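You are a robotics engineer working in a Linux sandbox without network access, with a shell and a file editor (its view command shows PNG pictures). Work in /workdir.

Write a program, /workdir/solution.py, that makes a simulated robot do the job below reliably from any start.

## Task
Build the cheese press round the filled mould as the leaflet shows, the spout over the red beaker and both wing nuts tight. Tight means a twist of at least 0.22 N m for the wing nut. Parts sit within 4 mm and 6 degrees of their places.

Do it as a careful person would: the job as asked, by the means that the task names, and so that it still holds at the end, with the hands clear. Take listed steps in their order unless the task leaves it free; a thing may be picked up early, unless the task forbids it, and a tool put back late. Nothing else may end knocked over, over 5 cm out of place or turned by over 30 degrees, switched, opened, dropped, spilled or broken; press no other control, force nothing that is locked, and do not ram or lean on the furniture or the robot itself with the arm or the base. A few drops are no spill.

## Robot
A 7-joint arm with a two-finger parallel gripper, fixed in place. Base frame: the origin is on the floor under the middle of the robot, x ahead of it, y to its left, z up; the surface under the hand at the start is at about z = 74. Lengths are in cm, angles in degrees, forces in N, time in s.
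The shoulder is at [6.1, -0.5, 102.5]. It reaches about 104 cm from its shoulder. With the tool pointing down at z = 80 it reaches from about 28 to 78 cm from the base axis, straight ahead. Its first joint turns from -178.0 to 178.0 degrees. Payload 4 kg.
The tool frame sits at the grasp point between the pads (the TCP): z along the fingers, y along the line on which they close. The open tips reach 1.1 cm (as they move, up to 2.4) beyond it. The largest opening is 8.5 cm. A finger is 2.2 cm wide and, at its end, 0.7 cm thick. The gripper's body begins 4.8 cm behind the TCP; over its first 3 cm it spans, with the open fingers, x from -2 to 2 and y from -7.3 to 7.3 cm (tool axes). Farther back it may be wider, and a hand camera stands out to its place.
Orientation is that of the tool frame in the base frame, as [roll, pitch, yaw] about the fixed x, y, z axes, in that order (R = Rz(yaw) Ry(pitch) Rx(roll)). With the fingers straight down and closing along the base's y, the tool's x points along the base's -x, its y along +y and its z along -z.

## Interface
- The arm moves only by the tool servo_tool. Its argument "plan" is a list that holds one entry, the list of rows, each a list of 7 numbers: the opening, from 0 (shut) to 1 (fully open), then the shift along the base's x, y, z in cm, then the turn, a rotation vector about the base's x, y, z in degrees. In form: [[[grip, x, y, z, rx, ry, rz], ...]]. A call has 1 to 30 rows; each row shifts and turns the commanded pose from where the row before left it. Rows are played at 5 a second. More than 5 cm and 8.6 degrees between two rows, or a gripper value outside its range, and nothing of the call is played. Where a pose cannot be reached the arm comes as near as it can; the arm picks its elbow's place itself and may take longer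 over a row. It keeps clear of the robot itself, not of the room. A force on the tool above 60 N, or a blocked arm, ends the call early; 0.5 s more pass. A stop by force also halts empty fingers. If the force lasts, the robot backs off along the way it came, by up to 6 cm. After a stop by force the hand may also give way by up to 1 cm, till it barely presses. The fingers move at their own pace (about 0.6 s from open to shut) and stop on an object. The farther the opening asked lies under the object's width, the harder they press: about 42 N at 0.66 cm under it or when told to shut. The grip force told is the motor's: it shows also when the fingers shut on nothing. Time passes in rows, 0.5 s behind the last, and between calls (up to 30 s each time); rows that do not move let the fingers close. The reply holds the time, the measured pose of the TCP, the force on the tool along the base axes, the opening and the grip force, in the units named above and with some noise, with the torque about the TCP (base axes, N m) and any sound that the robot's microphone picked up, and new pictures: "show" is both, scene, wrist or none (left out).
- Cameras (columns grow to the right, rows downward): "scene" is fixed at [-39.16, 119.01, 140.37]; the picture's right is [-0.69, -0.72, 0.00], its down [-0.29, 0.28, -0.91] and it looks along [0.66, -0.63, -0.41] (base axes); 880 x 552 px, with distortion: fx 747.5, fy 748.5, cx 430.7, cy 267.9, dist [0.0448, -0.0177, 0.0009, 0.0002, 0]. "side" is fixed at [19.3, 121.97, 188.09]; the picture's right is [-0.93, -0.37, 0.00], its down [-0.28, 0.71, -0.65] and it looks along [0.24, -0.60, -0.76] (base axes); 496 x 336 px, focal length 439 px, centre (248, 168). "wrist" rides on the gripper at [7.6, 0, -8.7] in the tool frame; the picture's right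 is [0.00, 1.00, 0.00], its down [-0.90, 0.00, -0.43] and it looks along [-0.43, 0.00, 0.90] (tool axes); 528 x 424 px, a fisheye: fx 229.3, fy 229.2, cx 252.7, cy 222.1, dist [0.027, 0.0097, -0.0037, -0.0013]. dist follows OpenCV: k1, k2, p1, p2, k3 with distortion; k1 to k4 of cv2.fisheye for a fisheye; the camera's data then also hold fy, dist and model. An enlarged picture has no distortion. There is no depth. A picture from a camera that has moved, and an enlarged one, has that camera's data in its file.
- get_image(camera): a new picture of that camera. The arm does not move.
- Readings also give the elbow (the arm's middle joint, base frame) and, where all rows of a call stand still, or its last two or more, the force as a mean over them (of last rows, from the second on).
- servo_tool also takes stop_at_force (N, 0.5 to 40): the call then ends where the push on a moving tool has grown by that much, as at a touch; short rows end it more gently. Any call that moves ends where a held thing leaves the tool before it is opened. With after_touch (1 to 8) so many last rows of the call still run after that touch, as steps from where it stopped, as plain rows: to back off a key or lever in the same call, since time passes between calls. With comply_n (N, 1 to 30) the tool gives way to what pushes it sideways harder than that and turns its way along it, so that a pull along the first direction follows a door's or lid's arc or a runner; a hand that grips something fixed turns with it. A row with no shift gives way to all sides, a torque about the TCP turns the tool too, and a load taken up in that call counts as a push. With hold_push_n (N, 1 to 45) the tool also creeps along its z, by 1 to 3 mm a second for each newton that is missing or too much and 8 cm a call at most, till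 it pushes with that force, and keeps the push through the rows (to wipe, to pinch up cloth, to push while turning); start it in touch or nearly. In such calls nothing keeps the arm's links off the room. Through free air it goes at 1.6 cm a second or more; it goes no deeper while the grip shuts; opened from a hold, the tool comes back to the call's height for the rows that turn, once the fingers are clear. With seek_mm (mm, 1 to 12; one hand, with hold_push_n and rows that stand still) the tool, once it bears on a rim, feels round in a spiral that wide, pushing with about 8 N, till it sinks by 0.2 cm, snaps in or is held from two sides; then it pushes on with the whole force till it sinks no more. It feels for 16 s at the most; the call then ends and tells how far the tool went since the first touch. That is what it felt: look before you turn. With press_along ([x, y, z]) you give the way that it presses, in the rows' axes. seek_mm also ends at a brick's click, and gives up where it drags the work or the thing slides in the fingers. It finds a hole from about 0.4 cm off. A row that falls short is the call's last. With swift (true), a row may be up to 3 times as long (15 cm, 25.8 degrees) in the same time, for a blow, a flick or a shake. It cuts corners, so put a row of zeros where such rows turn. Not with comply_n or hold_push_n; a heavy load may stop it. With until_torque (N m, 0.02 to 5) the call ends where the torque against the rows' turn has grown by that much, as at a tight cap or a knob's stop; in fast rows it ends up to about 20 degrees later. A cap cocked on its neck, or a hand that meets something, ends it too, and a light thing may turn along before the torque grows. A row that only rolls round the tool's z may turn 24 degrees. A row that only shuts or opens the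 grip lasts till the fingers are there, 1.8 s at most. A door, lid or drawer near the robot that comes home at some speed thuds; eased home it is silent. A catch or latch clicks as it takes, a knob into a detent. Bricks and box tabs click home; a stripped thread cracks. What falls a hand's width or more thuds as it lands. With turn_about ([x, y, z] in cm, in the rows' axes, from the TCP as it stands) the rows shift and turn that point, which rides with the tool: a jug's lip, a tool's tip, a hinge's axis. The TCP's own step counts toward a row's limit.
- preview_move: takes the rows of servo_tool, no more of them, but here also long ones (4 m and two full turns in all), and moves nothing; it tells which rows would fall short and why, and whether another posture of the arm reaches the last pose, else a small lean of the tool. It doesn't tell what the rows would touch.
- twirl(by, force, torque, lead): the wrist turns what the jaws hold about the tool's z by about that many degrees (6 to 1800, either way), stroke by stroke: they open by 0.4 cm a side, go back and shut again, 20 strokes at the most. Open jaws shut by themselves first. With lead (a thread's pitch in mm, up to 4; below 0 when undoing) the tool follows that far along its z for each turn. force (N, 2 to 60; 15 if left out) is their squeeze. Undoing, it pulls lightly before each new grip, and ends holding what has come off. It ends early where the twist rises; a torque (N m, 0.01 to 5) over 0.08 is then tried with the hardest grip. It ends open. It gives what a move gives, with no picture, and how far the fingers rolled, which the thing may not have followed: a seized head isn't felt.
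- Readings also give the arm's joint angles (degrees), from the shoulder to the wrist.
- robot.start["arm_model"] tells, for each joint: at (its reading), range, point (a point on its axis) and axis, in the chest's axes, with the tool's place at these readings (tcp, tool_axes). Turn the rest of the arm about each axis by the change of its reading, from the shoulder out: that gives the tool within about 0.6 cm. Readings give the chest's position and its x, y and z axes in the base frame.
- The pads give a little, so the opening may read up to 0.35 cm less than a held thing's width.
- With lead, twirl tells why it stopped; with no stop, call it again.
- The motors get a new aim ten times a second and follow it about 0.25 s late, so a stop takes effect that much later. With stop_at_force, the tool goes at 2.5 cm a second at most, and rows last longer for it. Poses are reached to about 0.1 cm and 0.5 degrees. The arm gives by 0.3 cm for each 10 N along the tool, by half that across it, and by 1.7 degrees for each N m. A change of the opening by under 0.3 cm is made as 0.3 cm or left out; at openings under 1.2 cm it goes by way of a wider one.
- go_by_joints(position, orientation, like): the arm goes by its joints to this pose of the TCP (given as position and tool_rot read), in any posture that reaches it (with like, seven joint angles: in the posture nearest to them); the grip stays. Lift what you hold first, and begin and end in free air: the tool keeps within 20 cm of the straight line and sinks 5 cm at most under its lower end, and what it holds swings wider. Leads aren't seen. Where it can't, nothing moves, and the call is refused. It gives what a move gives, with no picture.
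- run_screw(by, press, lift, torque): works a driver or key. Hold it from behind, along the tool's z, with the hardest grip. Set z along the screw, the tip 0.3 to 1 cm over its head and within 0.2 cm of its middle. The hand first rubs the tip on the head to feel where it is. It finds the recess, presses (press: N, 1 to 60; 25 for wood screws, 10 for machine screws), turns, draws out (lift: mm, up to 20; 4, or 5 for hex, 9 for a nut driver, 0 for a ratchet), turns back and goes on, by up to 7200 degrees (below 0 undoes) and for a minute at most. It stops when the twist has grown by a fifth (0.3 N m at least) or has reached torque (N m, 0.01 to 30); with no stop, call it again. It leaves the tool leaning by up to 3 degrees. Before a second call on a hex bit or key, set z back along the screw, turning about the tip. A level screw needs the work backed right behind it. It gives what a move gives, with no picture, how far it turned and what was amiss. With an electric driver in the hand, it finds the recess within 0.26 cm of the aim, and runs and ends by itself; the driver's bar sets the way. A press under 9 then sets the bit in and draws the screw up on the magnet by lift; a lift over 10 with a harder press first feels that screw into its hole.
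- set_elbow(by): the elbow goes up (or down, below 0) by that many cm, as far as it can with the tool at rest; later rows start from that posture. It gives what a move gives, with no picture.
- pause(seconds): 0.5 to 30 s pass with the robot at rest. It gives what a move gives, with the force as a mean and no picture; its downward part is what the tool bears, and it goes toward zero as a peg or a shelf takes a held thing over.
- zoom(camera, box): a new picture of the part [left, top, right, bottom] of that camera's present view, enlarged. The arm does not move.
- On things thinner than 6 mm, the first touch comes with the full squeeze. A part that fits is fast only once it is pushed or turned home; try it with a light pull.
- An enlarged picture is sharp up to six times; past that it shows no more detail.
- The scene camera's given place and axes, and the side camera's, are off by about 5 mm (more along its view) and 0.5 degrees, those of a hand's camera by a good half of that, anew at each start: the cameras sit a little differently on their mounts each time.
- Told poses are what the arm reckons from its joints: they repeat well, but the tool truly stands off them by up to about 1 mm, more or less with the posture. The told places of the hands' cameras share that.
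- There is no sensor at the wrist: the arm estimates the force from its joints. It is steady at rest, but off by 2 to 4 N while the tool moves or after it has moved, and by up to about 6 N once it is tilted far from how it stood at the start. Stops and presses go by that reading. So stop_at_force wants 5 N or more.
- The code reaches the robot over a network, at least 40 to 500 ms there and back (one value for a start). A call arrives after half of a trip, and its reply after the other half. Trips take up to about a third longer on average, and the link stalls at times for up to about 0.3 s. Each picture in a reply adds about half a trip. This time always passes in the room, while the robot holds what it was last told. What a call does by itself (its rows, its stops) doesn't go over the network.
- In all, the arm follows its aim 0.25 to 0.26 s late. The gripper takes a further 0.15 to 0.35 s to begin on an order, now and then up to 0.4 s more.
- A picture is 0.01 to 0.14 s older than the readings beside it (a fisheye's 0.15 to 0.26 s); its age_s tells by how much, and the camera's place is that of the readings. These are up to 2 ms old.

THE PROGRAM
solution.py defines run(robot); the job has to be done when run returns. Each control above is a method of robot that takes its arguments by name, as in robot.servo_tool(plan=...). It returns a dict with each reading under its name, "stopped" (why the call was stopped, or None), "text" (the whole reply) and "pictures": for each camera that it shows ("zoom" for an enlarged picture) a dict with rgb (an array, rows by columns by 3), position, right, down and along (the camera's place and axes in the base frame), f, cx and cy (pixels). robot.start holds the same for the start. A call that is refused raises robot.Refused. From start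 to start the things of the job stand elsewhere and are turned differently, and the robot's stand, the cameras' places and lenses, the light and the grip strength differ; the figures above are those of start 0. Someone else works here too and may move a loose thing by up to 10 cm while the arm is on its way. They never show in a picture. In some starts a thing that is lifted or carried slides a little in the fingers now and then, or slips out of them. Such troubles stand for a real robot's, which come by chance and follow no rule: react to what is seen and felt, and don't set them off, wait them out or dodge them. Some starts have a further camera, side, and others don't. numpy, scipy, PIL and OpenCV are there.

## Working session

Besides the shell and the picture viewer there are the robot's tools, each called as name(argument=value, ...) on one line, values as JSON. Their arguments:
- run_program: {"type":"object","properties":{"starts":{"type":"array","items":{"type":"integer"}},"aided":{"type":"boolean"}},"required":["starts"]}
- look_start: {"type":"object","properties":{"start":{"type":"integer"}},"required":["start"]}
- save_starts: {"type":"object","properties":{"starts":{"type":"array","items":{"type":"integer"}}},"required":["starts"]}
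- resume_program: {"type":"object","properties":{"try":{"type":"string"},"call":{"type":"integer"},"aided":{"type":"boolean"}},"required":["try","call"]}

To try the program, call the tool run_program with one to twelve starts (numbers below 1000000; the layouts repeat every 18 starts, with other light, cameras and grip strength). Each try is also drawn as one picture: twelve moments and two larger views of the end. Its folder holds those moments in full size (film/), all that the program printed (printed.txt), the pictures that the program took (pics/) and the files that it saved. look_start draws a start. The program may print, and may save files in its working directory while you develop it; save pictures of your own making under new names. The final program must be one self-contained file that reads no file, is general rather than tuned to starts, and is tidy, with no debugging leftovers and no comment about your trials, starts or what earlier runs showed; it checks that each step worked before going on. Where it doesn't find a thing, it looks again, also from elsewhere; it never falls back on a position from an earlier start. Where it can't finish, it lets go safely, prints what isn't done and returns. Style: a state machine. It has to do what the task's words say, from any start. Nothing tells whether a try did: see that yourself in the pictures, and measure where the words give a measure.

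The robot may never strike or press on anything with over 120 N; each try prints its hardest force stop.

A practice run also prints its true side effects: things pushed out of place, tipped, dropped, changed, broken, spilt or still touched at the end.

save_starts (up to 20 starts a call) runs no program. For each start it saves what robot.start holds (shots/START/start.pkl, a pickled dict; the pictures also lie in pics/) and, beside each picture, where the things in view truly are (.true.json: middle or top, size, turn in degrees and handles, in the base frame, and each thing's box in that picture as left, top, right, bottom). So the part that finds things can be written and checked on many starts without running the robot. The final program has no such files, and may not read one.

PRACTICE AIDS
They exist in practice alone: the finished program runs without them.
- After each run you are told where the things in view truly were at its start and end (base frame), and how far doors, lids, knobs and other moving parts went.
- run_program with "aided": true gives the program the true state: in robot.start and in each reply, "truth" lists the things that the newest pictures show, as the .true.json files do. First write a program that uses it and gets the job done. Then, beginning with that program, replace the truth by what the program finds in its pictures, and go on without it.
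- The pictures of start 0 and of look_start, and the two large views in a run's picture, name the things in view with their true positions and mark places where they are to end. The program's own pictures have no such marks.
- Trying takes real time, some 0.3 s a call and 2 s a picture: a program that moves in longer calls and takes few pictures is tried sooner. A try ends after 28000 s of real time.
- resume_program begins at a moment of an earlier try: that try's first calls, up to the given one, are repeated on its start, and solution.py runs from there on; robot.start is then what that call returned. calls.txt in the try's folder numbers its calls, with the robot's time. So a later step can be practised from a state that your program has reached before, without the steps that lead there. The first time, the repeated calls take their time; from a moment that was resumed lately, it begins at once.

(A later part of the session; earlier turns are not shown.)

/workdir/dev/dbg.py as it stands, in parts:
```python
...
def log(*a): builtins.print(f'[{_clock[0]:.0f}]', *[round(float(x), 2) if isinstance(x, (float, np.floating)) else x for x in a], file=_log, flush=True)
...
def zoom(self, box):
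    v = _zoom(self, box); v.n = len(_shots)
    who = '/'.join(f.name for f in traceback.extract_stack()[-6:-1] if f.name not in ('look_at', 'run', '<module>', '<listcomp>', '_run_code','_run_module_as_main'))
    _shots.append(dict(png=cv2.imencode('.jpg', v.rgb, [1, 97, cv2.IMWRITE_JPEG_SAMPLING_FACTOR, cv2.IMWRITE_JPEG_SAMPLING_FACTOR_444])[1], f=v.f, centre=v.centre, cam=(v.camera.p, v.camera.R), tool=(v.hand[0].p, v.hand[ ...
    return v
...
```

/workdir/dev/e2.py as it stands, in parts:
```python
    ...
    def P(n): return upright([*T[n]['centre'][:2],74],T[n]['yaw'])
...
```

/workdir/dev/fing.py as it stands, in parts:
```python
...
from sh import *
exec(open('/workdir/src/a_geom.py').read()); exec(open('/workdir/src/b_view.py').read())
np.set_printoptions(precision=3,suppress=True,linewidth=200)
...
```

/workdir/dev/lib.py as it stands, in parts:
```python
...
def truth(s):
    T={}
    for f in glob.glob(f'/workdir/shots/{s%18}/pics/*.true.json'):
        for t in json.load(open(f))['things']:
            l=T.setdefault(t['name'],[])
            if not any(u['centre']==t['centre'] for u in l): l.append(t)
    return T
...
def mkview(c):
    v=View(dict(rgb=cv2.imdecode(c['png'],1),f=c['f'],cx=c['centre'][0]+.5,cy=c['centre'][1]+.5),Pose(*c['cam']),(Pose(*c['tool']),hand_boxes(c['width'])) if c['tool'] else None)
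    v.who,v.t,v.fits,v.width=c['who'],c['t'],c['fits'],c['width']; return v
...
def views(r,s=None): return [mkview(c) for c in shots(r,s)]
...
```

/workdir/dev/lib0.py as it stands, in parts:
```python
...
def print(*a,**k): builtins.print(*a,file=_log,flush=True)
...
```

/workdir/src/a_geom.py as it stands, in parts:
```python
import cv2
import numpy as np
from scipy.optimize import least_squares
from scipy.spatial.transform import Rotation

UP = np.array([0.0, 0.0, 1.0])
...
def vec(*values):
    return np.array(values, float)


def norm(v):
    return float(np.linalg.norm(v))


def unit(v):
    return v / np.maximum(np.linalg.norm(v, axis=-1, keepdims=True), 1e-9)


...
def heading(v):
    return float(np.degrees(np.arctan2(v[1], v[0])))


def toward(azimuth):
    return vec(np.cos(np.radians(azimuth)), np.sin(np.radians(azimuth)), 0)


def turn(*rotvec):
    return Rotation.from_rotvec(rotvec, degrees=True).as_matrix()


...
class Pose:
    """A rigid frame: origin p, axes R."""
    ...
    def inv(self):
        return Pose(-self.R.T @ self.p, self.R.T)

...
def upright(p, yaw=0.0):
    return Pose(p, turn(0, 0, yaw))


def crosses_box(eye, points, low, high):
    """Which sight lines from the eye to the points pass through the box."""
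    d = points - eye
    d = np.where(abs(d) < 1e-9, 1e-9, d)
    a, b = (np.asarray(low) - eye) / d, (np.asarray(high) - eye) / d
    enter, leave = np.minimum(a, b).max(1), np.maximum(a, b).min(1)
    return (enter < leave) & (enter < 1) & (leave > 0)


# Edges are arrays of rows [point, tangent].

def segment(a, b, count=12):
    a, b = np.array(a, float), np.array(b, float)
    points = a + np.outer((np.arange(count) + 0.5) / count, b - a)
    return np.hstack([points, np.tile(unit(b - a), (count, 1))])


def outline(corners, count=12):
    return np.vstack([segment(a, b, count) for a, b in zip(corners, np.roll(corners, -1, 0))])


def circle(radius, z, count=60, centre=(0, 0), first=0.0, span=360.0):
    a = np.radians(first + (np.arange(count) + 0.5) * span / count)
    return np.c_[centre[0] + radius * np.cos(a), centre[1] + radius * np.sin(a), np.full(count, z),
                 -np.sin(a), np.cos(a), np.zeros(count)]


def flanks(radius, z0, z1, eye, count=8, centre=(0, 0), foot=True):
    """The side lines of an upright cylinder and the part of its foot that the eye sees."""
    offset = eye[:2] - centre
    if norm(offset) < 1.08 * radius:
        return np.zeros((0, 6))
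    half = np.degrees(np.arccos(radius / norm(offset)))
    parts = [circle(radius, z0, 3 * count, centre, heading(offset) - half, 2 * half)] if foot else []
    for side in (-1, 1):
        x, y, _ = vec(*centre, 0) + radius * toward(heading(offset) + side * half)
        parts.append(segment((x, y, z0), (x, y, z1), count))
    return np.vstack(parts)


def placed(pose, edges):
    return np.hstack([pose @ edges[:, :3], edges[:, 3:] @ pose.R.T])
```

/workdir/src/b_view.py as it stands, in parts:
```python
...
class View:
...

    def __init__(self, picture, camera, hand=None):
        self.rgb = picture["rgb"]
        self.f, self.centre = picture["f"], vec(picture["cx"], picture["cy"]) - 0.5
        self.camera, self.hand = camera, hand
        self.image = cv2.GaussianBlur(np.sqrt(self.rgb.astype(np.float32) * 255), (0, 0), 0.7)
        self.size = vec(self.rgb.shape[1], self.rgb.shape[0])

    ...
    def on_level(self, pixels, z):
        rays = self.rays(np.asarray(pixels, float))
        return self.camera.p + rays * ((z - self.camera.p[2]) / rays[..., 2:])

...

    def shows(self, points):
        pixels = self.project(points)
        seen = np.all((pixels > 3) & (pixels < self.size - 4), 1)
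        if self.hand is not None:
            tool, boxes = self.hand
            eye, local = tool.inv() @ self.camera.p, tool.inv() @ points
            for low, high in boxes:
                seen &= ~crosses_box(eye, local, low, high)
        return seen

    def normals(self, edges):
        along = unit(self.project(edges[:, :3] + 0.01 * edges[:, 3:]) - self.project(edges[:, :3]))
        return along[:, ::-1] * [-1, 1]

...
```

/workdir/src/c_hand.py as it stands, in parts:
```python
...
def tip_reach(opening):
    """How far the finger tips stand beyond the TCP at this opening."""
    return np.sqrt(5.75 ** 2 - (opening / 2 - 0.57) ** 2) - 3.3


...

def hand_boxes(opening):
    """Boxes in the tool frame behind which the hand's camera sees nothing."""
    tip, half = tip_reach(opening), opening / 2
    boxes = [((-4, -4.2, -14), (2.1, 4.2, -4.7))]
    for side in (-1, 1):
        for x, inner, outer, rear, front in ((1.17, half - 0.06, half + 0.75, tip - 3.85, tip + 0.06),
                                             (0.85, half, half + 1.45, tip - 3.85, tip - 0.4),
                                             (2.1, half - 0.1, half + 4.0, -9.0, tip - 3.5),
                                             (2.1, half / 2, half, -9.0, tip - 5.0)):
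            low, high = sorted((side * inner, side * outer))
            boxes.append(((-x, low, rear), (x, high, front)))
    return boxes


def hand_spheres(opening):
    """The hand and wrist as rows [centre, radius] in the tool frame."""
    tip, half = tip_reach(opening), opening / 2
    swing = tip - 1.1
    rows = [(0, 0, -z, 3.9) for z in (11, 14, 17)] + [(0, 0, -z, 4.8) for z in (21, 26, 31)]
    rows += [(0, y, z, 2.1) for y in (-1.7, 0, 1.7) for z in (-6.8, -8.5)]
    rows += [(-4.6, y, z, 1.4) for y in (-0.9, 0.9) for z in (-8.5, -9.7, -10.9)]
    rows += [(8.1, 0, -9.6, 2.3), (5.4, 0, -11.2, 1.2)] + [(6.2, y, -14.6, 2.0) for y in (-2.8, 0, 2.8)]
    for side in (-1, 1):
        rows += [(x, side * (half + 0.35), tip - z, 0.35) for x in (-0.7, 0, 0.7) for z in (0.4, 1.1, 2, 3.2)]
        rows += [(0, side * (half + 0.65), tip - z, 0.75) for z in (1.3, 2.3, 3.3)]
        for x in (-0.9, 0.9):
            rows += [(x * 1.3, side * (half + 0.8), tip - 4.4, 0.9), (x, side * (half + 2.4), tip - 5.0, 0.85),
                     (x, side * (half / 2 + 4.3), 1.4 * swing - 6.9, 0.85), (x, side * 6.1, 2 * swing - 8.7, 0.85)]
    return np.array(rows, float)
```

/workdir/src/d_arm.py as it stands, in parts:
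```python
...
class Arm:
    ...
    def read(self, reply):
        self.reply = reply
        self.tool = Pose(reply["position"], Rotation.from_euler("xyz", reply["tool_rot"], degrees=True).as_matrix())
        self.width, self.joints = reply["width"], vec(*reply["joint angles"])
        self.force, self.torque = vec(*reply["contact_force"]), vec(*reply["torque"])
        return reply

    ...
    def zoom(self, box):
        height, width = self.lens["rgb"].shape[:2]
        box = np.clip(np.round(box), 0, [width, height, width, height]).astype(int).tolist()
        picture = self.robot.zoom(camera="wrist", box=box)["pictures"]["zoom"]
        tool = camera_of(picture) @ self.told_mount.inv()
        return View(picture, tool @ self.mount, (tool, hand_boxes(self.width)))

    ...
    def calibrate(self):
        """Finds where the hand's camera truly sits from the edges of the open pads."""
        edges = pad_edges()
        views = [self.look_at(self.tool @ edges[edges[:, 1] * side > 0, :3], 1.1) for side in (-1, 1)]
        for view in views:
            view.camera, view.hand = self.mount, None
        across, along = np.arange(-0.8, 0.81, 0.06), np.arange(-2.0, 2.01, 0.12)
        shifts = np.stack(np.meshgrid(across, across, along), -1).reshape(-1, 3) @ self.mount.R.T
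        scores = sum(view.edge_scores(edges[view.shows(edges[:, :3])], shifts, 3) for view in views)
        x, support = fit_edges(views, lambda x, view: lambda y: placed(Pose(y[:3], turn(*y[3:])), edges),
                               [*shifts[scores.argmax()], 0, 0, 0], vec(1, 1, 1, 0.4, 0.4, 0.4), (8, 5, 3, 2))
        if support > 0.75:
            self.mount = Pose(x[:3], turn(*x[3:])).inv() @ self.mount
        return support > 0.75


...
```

View /workdir/v/a.png

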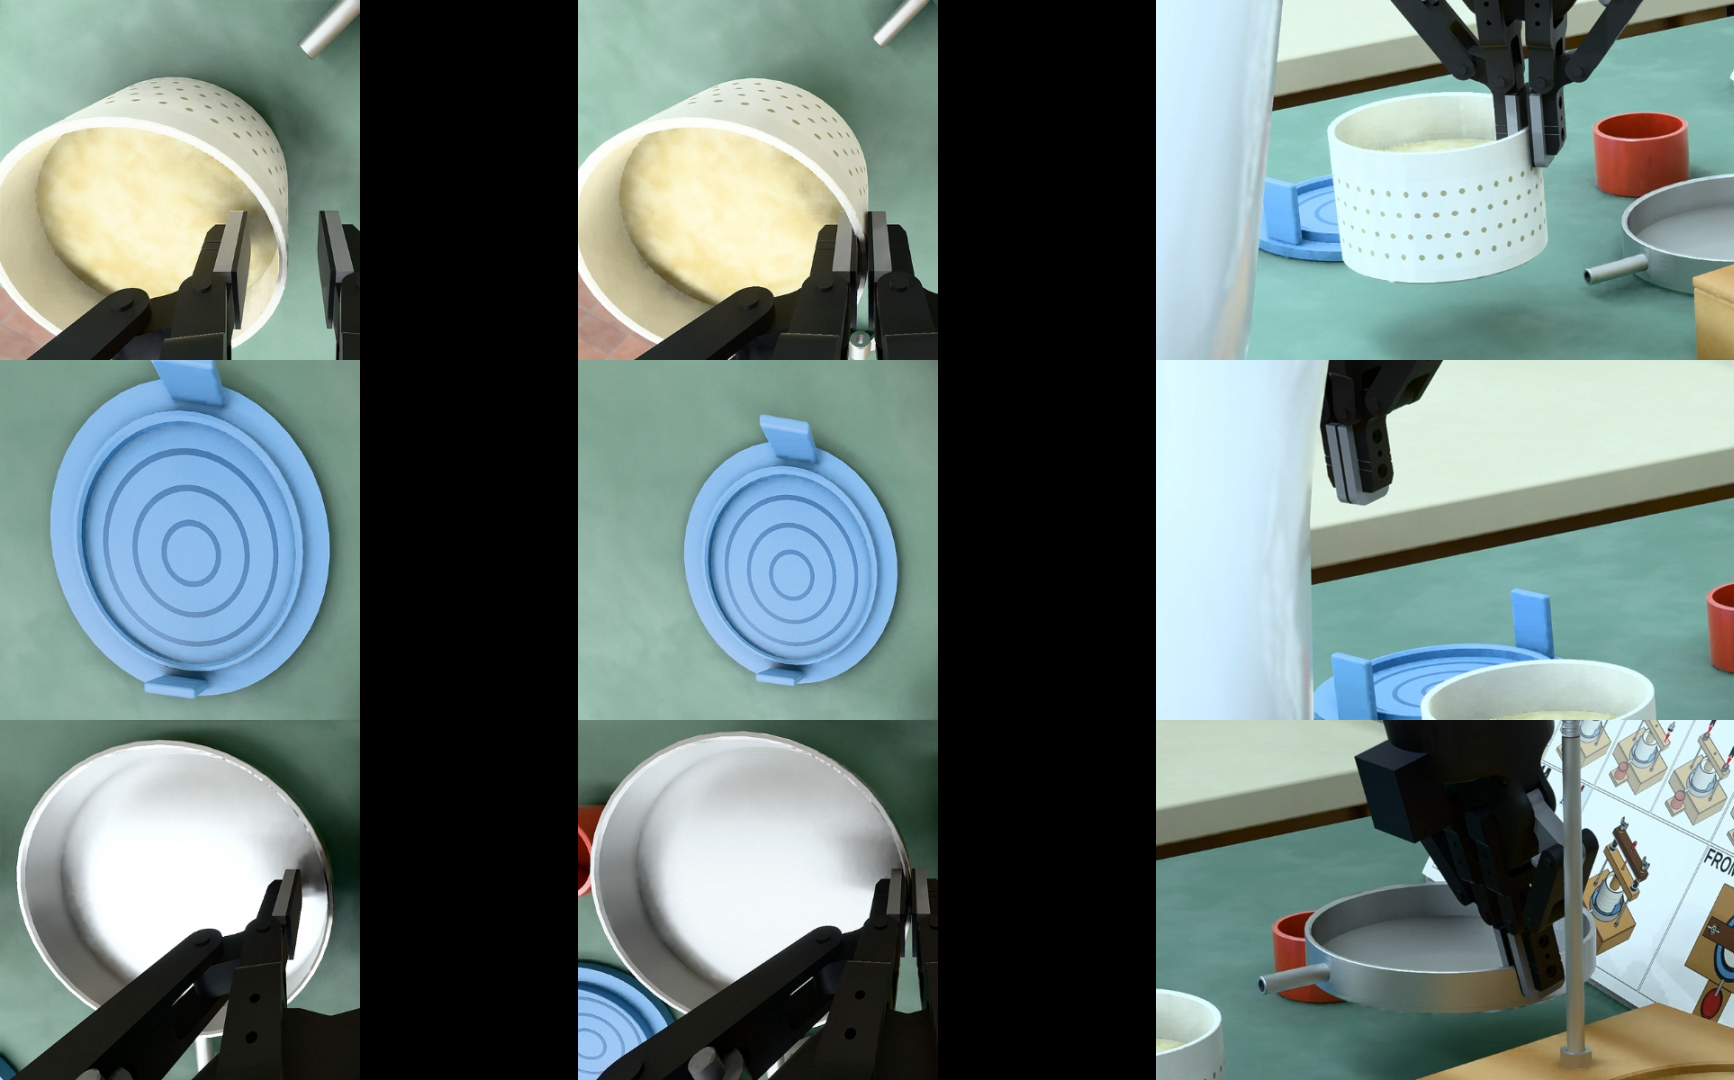

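```bash
cd /workdir
python3 - <<'EOF'
p='/workdir/src/a_geom.py'; s=open(p).read()
i=s.index('def crosses_box'); j=s.index('# Edges are arrays')
s=s[:i]+s[j:]
i=s.index('def flanks'); j=s.index('def placed')
s=s[:i]+s[j:]
s=s.replace('''def outline(corners, count=12):
    return np.vstack([segment(a, b, count) for a, b in zip(corners, np.roll(corners, -1, 0))])


''','')
s=s.replace('''def segment(a, b, count=12):
    a, b = np.array(a, float), np.array(b, float)
''','''def segment(a, b, count=None):
    a, b = np.array(a, float), np.array(b, float)
    count = count or int(np.ceil(4.5 * np.sqrt(norm(b - a))))
''')
s=s.replace('''def circle(radius, z, count=60, centre=(0, 0), first=0.0, span=360.0):
    a = np.radians(first + (np.arange(count) + 0.5) * span / count)
''','''def circle(radius, z, centre=(0, 0)):
    count = int(36 * np.sqrt(radius))
    a = np.linspace(0, 2 * np.pi, count, endpoint=False)
''')
s=s.rstrip()+'''


# ---------------------------------------------------------------- solids

SKIN = 0.04


class Solid:
    """A plane shape drawn out from z0 to z1 in a frame of its own."""

    def __init__(self, z0, z1, frame):
        self.z0, self.z1 = z0, z1
        self.frame = frame or Pose((0, 0, 0))
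        self.into = self.frame.inv()

    def distance(self, points):
        local = self.into @ points
        side = self.side_distance(local[..., :2])
        level = np.maximum(self.z0 - local[..., 2], local[..., 2] - self.z1)
        return np.hypot(np.maximum(side, 0), np.maximum(level, 0)) + np.minimum(np.maximum(side, level), 0)

    def hides(self, eye, points):
        """Which sight lines from the eye to the points pass through the solid."""
        eye = self.into @ eye
        sight = self.into @ points - eye
        rise = np.where(abs(sight[:, 2]) < 1e-9, 1e-9, sight[:, 2])
        a, b = (self.z0 + SKIN - eye[2]) / rise, (self.z1 - SKIN - eye[2]) / rise
        enter, leave = np.maximum(np.minimum(a, b), 0), np.minimum(np.maximum(a, b), 1)
        return (enter < leave) & self.crossed(eye[:2], sight[:, :2], enter, leave)

    def edges(self, eye):
        return placed(self.frame, np.vstack(self.lines(self.into @ eye)))


class Tube(Solid):
    def __init__(self, outer, z0, z1, inner=0.0, frame=None):
        super().__init__(z0, z1, frame)
        self.outer, self.inner = outer, inner

    def side_distance(self, flat):
        radius = np.hypot(flat[..., 0], flat[..., 1])
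        return np.maximum(radius - self.outer, self.inner - radius if self.inner else -np.inf)

    def crossed(self, eye, sight, enter, leave):
        nearest = np.clip(-(sight @ eye) / np.maximum((sight ** 2).sum(1), 1e-9), enter, leave)
        near, first, last = (np.hypot(*(eye + t[:, None] * sight).T) for t in (nearest, enter, leave))
        return (near < self.outer - SKIN) & (np.maximum(first, last) > (self.inner and self.inner + SKIN))

    def lines(self, eye):
        lines = [circle(radius, z) for radius in (self.outer, self.inner) if radius for z in (self.z0, self.z1)]
        if norm(eye[:2]) > 1.1 * self.outer:
            half = np.degrees(np.arccos(self.outer / norm(eye[:2])))
            for side in (-1, 1):
                foot = self.outer * toward(heading(eye) + side * half)
                lines.append(segment(foot + self.z0 * UP, foot + self.z1 * UP))
        return lines


class Prism(Solid):
    """A convex polygon, its corners given anticlockwise."""

    def __init__(self, corners, z0, z1, frame=None):
        super().__init__(z0, z1, frame)
        self.corners = np.array(corners, float)
        self.normals = unit(np.roll(self.corners, -1, 0) - self.corners)[:, ::-1] * [1, -1]
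        self.offsets = (self.normals * self.corners).sum(1)

    def side_distance(self, flat):
        return (flat @ self.normals.T - self.offsets).max(-1)

    def crossed(self, eye, sight, enter, leave):
        outward = sight @ self.normals.T
        t = (self.offsets - SKIN - self.normals @ eye) / np.where(abs(outward) < 1e-9, 1e-9, outward)
        inward = outward <= -1e-9
        return np.maximum(enter, np.where(inward, t, 0).max(1)) < np.minimum(leave, np.where(inward, 1, t).min(1))

    def lines(self, eye):
        lines = []
        for a, b in zip(self.corners, np.roll(self.corners, -1, 0)):
            lines += [segment((*a, z), (*b, z)) for z in (self.z0, self.z1)]
            if len(self.corners) == 4:
                lines.append(segment((*a, self.z0), (*a, self.z1)))
        return lines


def box(x0, x1, y0, y1, z0, z1):
    return Prism([(x0, y0), (x1, y0), (x1, y1), (x0, y1)], z0, z1)


class Shape:
    """Solids that move together, and further edges on them."""

    def __init__(self, solids, marks=()):
        self.solids, self.marks = solids, list(marks)
        self.points = np.vstack([solid.edges(vec(40, 30, 50))[:, :3] for solid in solids])

    def distance(self, points):
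        return np.min([solid.distance(points) for solid in self.solids], axis=0)

    def hides(self, eye, points):
        return np.any([solid.hides(eye, points) for solid in self.solids], axis=0)

    def edges(self, eye):
        """The edges that the eye sees."""
        edges = np.vstack([solid.edges(eye) for solid in self.solids] + self.marks)
        return edges[~self.hides(eye, edges[:, :3])]


'''
open(p,'w').write(s)

p='/workdir/src/c_hand.py'; s=open(p).read()
i=s.index('def hand_boxes'); j=s.index('def hand_spheres')
s=s[:i]+'''@lru_cache(maxsize=None)
def hand_shape(opening):
    """The hand in the tool frame, as far as it stands in its camera's way."""
    tip, half = tip_reach(opening), opening / 2
    solids = [box(-4, 2.15, -4.2, 4.2, -14, -4.65)]
    for side in (-1, 1):
        for x, inner, outer, rear, front in ((1.21, half - 0.1, half + 0.79, tip - 3.9, tip + 0.1),
                                             (0.89, half, half + 1.49, tip - 3.9, tip - 0.36),
                                             (2.15, half - 0.14, half + 4.0, -9.0, tip - 3.45),
                                             (2.15, half / 2, half, -9.0, tip - 5.0)):
            solids.append(box(-x, x, *sorted((side * inner, side * outer + side * 1e-3)), rear, front))
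    return Shape(solids)


'''+s[j:]
s=s.replace("*sorted((side * inner, side * outer + side * 1e-3))","*sorted((side * inner, side * outer))").replace("(2.15, half / 2, half, -9.0","(2.15, half / 2, half + 0.1, -9.0")
open(p,'w').write(s)
p='/workdir/src/a_geom.py'; s=open(p).read()
s=s.replace('import cv2\n','from functools import lru_cache\n\nimport cv2\n',1).replace('from scipy.optimize import least_squares\n','from scipy.sparse.csgraph import dijkstra\n')
open(p,'w').write(s)
p='/workdir/src/b_view.py'; s=open(p).read()
s=s.replace('''        if self.hand is not None:
            tool, boxes = self.hand
            eye, local = tool.inv() @ self.camera.p, tool.inv() @ points
            for low, high in boxes:
                seen &= ~crosses_box(eye, local, low, high)
        return seen
''','''        seen &= (points - self.camera.p) @ self.camera.R[:, 2] > 1
        for pose, shape in self.hand + list(obstacles):
            into = pose.inv()
            seen[seen] = ~shape.hides(into @ self.camera.p, into @ points[seen])
        return seen
''').replace("def shows(self, points):\n","def shows(self, points, obstacles=()):\n        \"\"\"Which points are in the picture, hidden neither by the hand nor by obstacles (pose, shape).\"\"\"\n").replace("camera, hand=None):","camera, hand):")
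open(p,'w').write(s)
p='/workdir/src/d_arm.py'; s=open(p).read()
s=s.replace("(tool, hand_boxes(self.width)))","[(tool, hand_shape(round(self.width, 1)))])").replace("self.mount, None","self.mount, []")
open(p,'w').write(s)
p='/workdir/dev/dbg.py'; s=open(p).read()
s=s.replace("tool=(v.hand[0].p, v.hand[0].R)","tool=(v.hand[0][0].p, v.hand[0][0].R)")
open(p,'w').write(s)
p='/workdir/dev/lib.py'; s=open(p).read()
s=s.replace("(Pose(*c['tool']),hand_boxes(c['width'])) if c['tool'] else None","[(Pose(*c['tool']),hand_shape(round(c['width'],1)))] if c['tool'] else []")
open(p,'w').write(s)
EOF
cat > src/e_parts.py <<'EOF'
# ---------------------------------------------------------------- the parts

ROD_X, ROD_RADIUS, ROD_TOP = 10.0, 0.39, 23.1
BOARD_TOP = 4.72
STANDING = Pose((0, 0, 0))


class Kind(Shape):
    """A part's shape, standing on z = 0, with its colour and the period of its turns about z."""

    def __init__(self, name, colour, period, solids, marks=()):
        super().__init__(solids, marks)
        self.name, self.colour, self.period = name, colour, period
        self.radius, self.height = np.hypot(*self.points[:, :2].T).max(), self.points[:, 2].max()
        self.rests = [STANDING]


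def at(x, y):
    return Pose((x, y, 0))


def bar(name, thickness):
    return Kind(name, "wood", 180, [box(-12.5, 12.5, -2, 2, 0, thickness)],
                [circle(0.6, thickness, (x, 0)) for x in (-ROD_X, 0, ROD_X)])


def wing(yaw):
    corners = [(0.8, 0.17), (2.07, 0.75), (2.25, 2.0), (2.17, 2.23), (1.95, 2.35), (1.45, 2.35), (0.8, 1.27)]
    return Prism(corners, -0.2, 0.2, Pose((0, 0, 0), turn(0, 0, yaw) @ turn(90, 0, 0)))


BASE = Kind("base", "wood", 360,
            [box(-13.5, 13.5, -8.5, 8.5, 0, BOARD_TOP), box(-4.2, 4.2, -16, -8.3, 0, 1.3)]
            + [Tube(ROD_RADIUS, 4, ROD_TOP, frame=at(x, 0)) for x in (-ROD_X, ROD_X)],
            [circle(7.35, BOARD_TOP), circle(2.95, 1.3, (0, -12.1))])
BEAKER = Kind("beaker", "red", 0, [Tube(2.8, 0, 3.6, 2.5), Tube(2.6, 0, 0.3)])
PAN = Kind("pan", "pale", 360, [Tube(7.2, 0, 2.2, 6.9), Tube(7.0, 0, 0.25),
                                Tube(0.35, 7.0, 10.6, frame=Pose((0, 0, 1.3), turn(90, 0, 0)))])
PLATE = Kind("draining plate", "blue", 180,
             [Tube(6.75, 0, 0.75), Tube(5.3, 0.6, 1.2, 5.1),
              box(5.85, 6.35, -1.2, 1.2, 0.6, 4.2), box(-6.35, -5.85, -1.2, 1.2, 0.6, 4.2)])
MOULD = Kind("mould", "pale", 0, [Tube(5.0, 0, 6.6, 4.7), Tube(4.8, 0.1, 4.25)])
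FOLLOWER = Kind("follower", "pale", 0, [Tube(4.6, 0, 1.2), Tube(1.1, 1.0, 3.6)])
PUSHER = Kind("pusher", "wood", 0, [Tube(2.2, 0, 3.4)])
PRESSURE_BAR, TOP_BAR = bar("pressure bar", 1.8), bar("top bar", 1.6)
CUP = Kind("spring cup", "dark", 0, [Tube(1.5, 0, 1.2, 1.25), Tube(1.35, 0, 0.3, 0.45)])
SPRING = Kind("spring", "pale", 0, [Tube(1.1, 0.05, 3.52, 0.85)])
WASHER = Kind("washer", "brass", 0, [Tube(1.2, 0, 0.8, 0.5)])
NUT = Kind("wing nut", "pale", 180, [Tube(0.88, 0, 1.4, 0.42), wing(0), wing(180)])
GAUGE = Kind("gauge rod", "red", 0, [Tube(0.8, 8.2, 9.8), Tube(0.35, 0, 8.4)])
HOLDER = Kind("gauge holder", "wood", 90, [box(-2.5, 2.5, -2.5, 2.5, 0, 3.45)])

NUT.rests = [STANDING, Pose((0, 1.1, 0.88), turn(90, 0, 0))]


EOF
python3 - <<'EOF'
exec(open('/workdir/dev/lib.py').read())
K={'cheese press base':(BASE,3.75,0),'whey beaker':(BEAKER,0,0),'whey pan':(PAN,1.7,0),'draining plate':(PLATE,0,0),'filled cheese mould':(MOULD,0,0),'cheese follower':(FOLLOWER,0,0),'pusher block':(PUSHER,0,0),'pressure bar':(PRESSURE_BAR,0,0),'top bar':(TOP_BAR,0,0),'gauge rod':(GAUGE,0,.5),'spring cup':(CUP,0,0),'press spring':(SPRING,0,0),'thick washer':(WASHER,0,0)}
open('/workdir/dev/lib.py','a').write('''KMAP={'cheese press base':(BASE,3.75,0),'whey beaker':(BEAKER,0,0),'whey pan':(PAN,1.7,0),'draining plate':(PLATE,0,0),'filled cheese mould':(MOULD,0,0),'cheese follower':(FOLLOWER,0,0),'pusher block':(PUSHER,0,0),'pressure bar':(PRESSURE_BAR,0,0),'top bar':(TOP_BAR,0,0),'gauge rod':(GAUGE,0,.5),'spring cup':(CUP,0,0),'press spring':(SPRING,0,0),'thick washer':(WASHER,0,0)}
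def true_things(s):
    out=[]
    for n,l in truth(s).items():
        if n in KMAP:
            k,dy,dz=KMAP[n]
            for t in l:
                out.append((k,upright([*t['centre'][:2],74],t['yaw'])@Pose([0,dy,dz])))
                if k is GAUGE: out.append((HOLDER,upright([*t['centre'][:2],74],0)))
    return out
''')
exec(open('/workdir/dev/lib.py').read())
st={};tab=[]
for s in (1,3,6,7,8,11,15,16):
    TT=true_things(s)
    for v in views(6,s)[2:]:
        g=np.log(cv2.GaussianBlur(v.rgb,(0,0),.7).astype(np.float32)+8); F=np.dstack([g[...,0]-g[...,1],g[...,2]-g[...,1],g[...,1]])
        gm=(F[...,0]<-.05)&(F[...,1]<-.02)&(F[...,0]+F[...,1]<-.2); m=np.median(F[gm],0); tab.append(m); F-=m
        st.setdefault('table',[]).append(F[gm][::200])
        yy,xx=np.mgrid[0:528:2,0:528:2]; P=v.on_level(np.c_[xx.ravel(),yy.ravel()],74.); ok=v.shows(P)
        for k,p in TT:
            near=ok&(np.linalg.norm(P-p.p,axis=1)<25); h=np.zeros(len(P),bool); h[near]=k.hides(p.inv()@v.camera.p,p.inv()@P[near])
            h=cv2.erode(h.reshape(264,264).astype(np.uint8),np.ones((2,2)))>0
            f=F[::2,::2][h]
            if len(f)>5: st.setdefault(k.name,[]).append(f[np.random.randint(len(f),size=100)])
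print('table abs',np.percentile(tab,[0,50,100],axis=0).T)
for n,l in st.items(): print(f'{n:15s}',*np.percentile(np.vstack(l),[7,25,50,75,93],axis=0).T)
EOF
```

```text
table abs [[-0.33 -0.23 -0.18]
 [-0.17 -0.12 -0.08]
 [ 4.58  5.12  5.46]]
table           [-0.03 -0.01  0.    0.01  0.03] [-0.02 -0.01  0.    0.01  0.02] [-0.24 -0.05  0.    0.03  0.08]
base            [0.36 0.43 0.47 0.5  0.54] [-0.41 -0.33 -0.27 -0.21 -0.12] [-0.13  0.09  0.16  0.25  0.33]
beaker          [0.71 1.08 1.24 1.59 1.73] [-0.96 -0.76 -0.44 -0.19 -0.05] [-1.78 -1.52 -1.13 -0.82 -0.41]
pan             [0.12 0.21 0.22 0.24 0.29] [-0.05  0.07  0.09  0.11  0.13] [-0.38  0.02  0.15  0.24  0.35]
follower        [0.19 0.21 0.22 0.24 0.25] [0.09 0.1  0.11 0.11 0.13] [0.25 0.36 0.45 0.56 0.61]
pressure bar    [0.35 0.42 0.46 0.48 0.52] [-0.49 -0.31 -0.25 -0.2  -0.13] [-0.49  0.07  0.19  0.26  0.33]
top bar         [0.35 0.41 0.49 0.54 0.62] [-0.49 -0.26 -0.16 -0.05 -0.  ] [-1.   -0.55 -0.38 -0.21 -0.09]
gauge rod       [0.55 0.72 0.93 1.06 1.2 ] [-0.63 -0.29 -0.12 -0.03  0.06] [-0.92 -0.71 -0.46 -0.3  -0.11]
gauge holder    [0.21 0.41 0.48 0.54 0.71] [-0.74 -0.29 -0.16 -0.06  0.01] [-1.17 -0.69 -0.47 -0.33 -0.16]
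spring cup      [-0.08  0.01  0.07  0.13  0.15] [0.06 0.11 0.15 0.17 0.24] [-1.79 -1.28 -0.93 -0.63 -0.42]
spring          [0.07 0.15 0.18 0.2  0.21] [-0.    0.06  0.09  0.11  0.12] [-0.48 -0.21 -0.03  0.14  0.28]
washer          [0.22 0.27 0.31 0.37 0.41] [-0.84 -0.63 -0.38 -0.13 -0.06] [-0.41 -0.16  0.09  0.24  0.35]
draining plate  [-0.27 -0.13 -0.09 -0.06 -0.03] [0.28 0.33 0.35 0.38 0.42] [-0.19  0.07  0.17  0.3   0.37]
mould           [0.21 0.24 0.26 0.28 0.31] [-0.16 -0.12 -0.07  0.01  0.08] [0.08 0.24 0.31 0.48 0.61]
pusher          [0.35 0.4  0.44 0.47 0.5 ] [-0.52 -0.26 -0.2  -0.16 -0.11] [-0.49  0.07  0.2   0.29  0.37]
```

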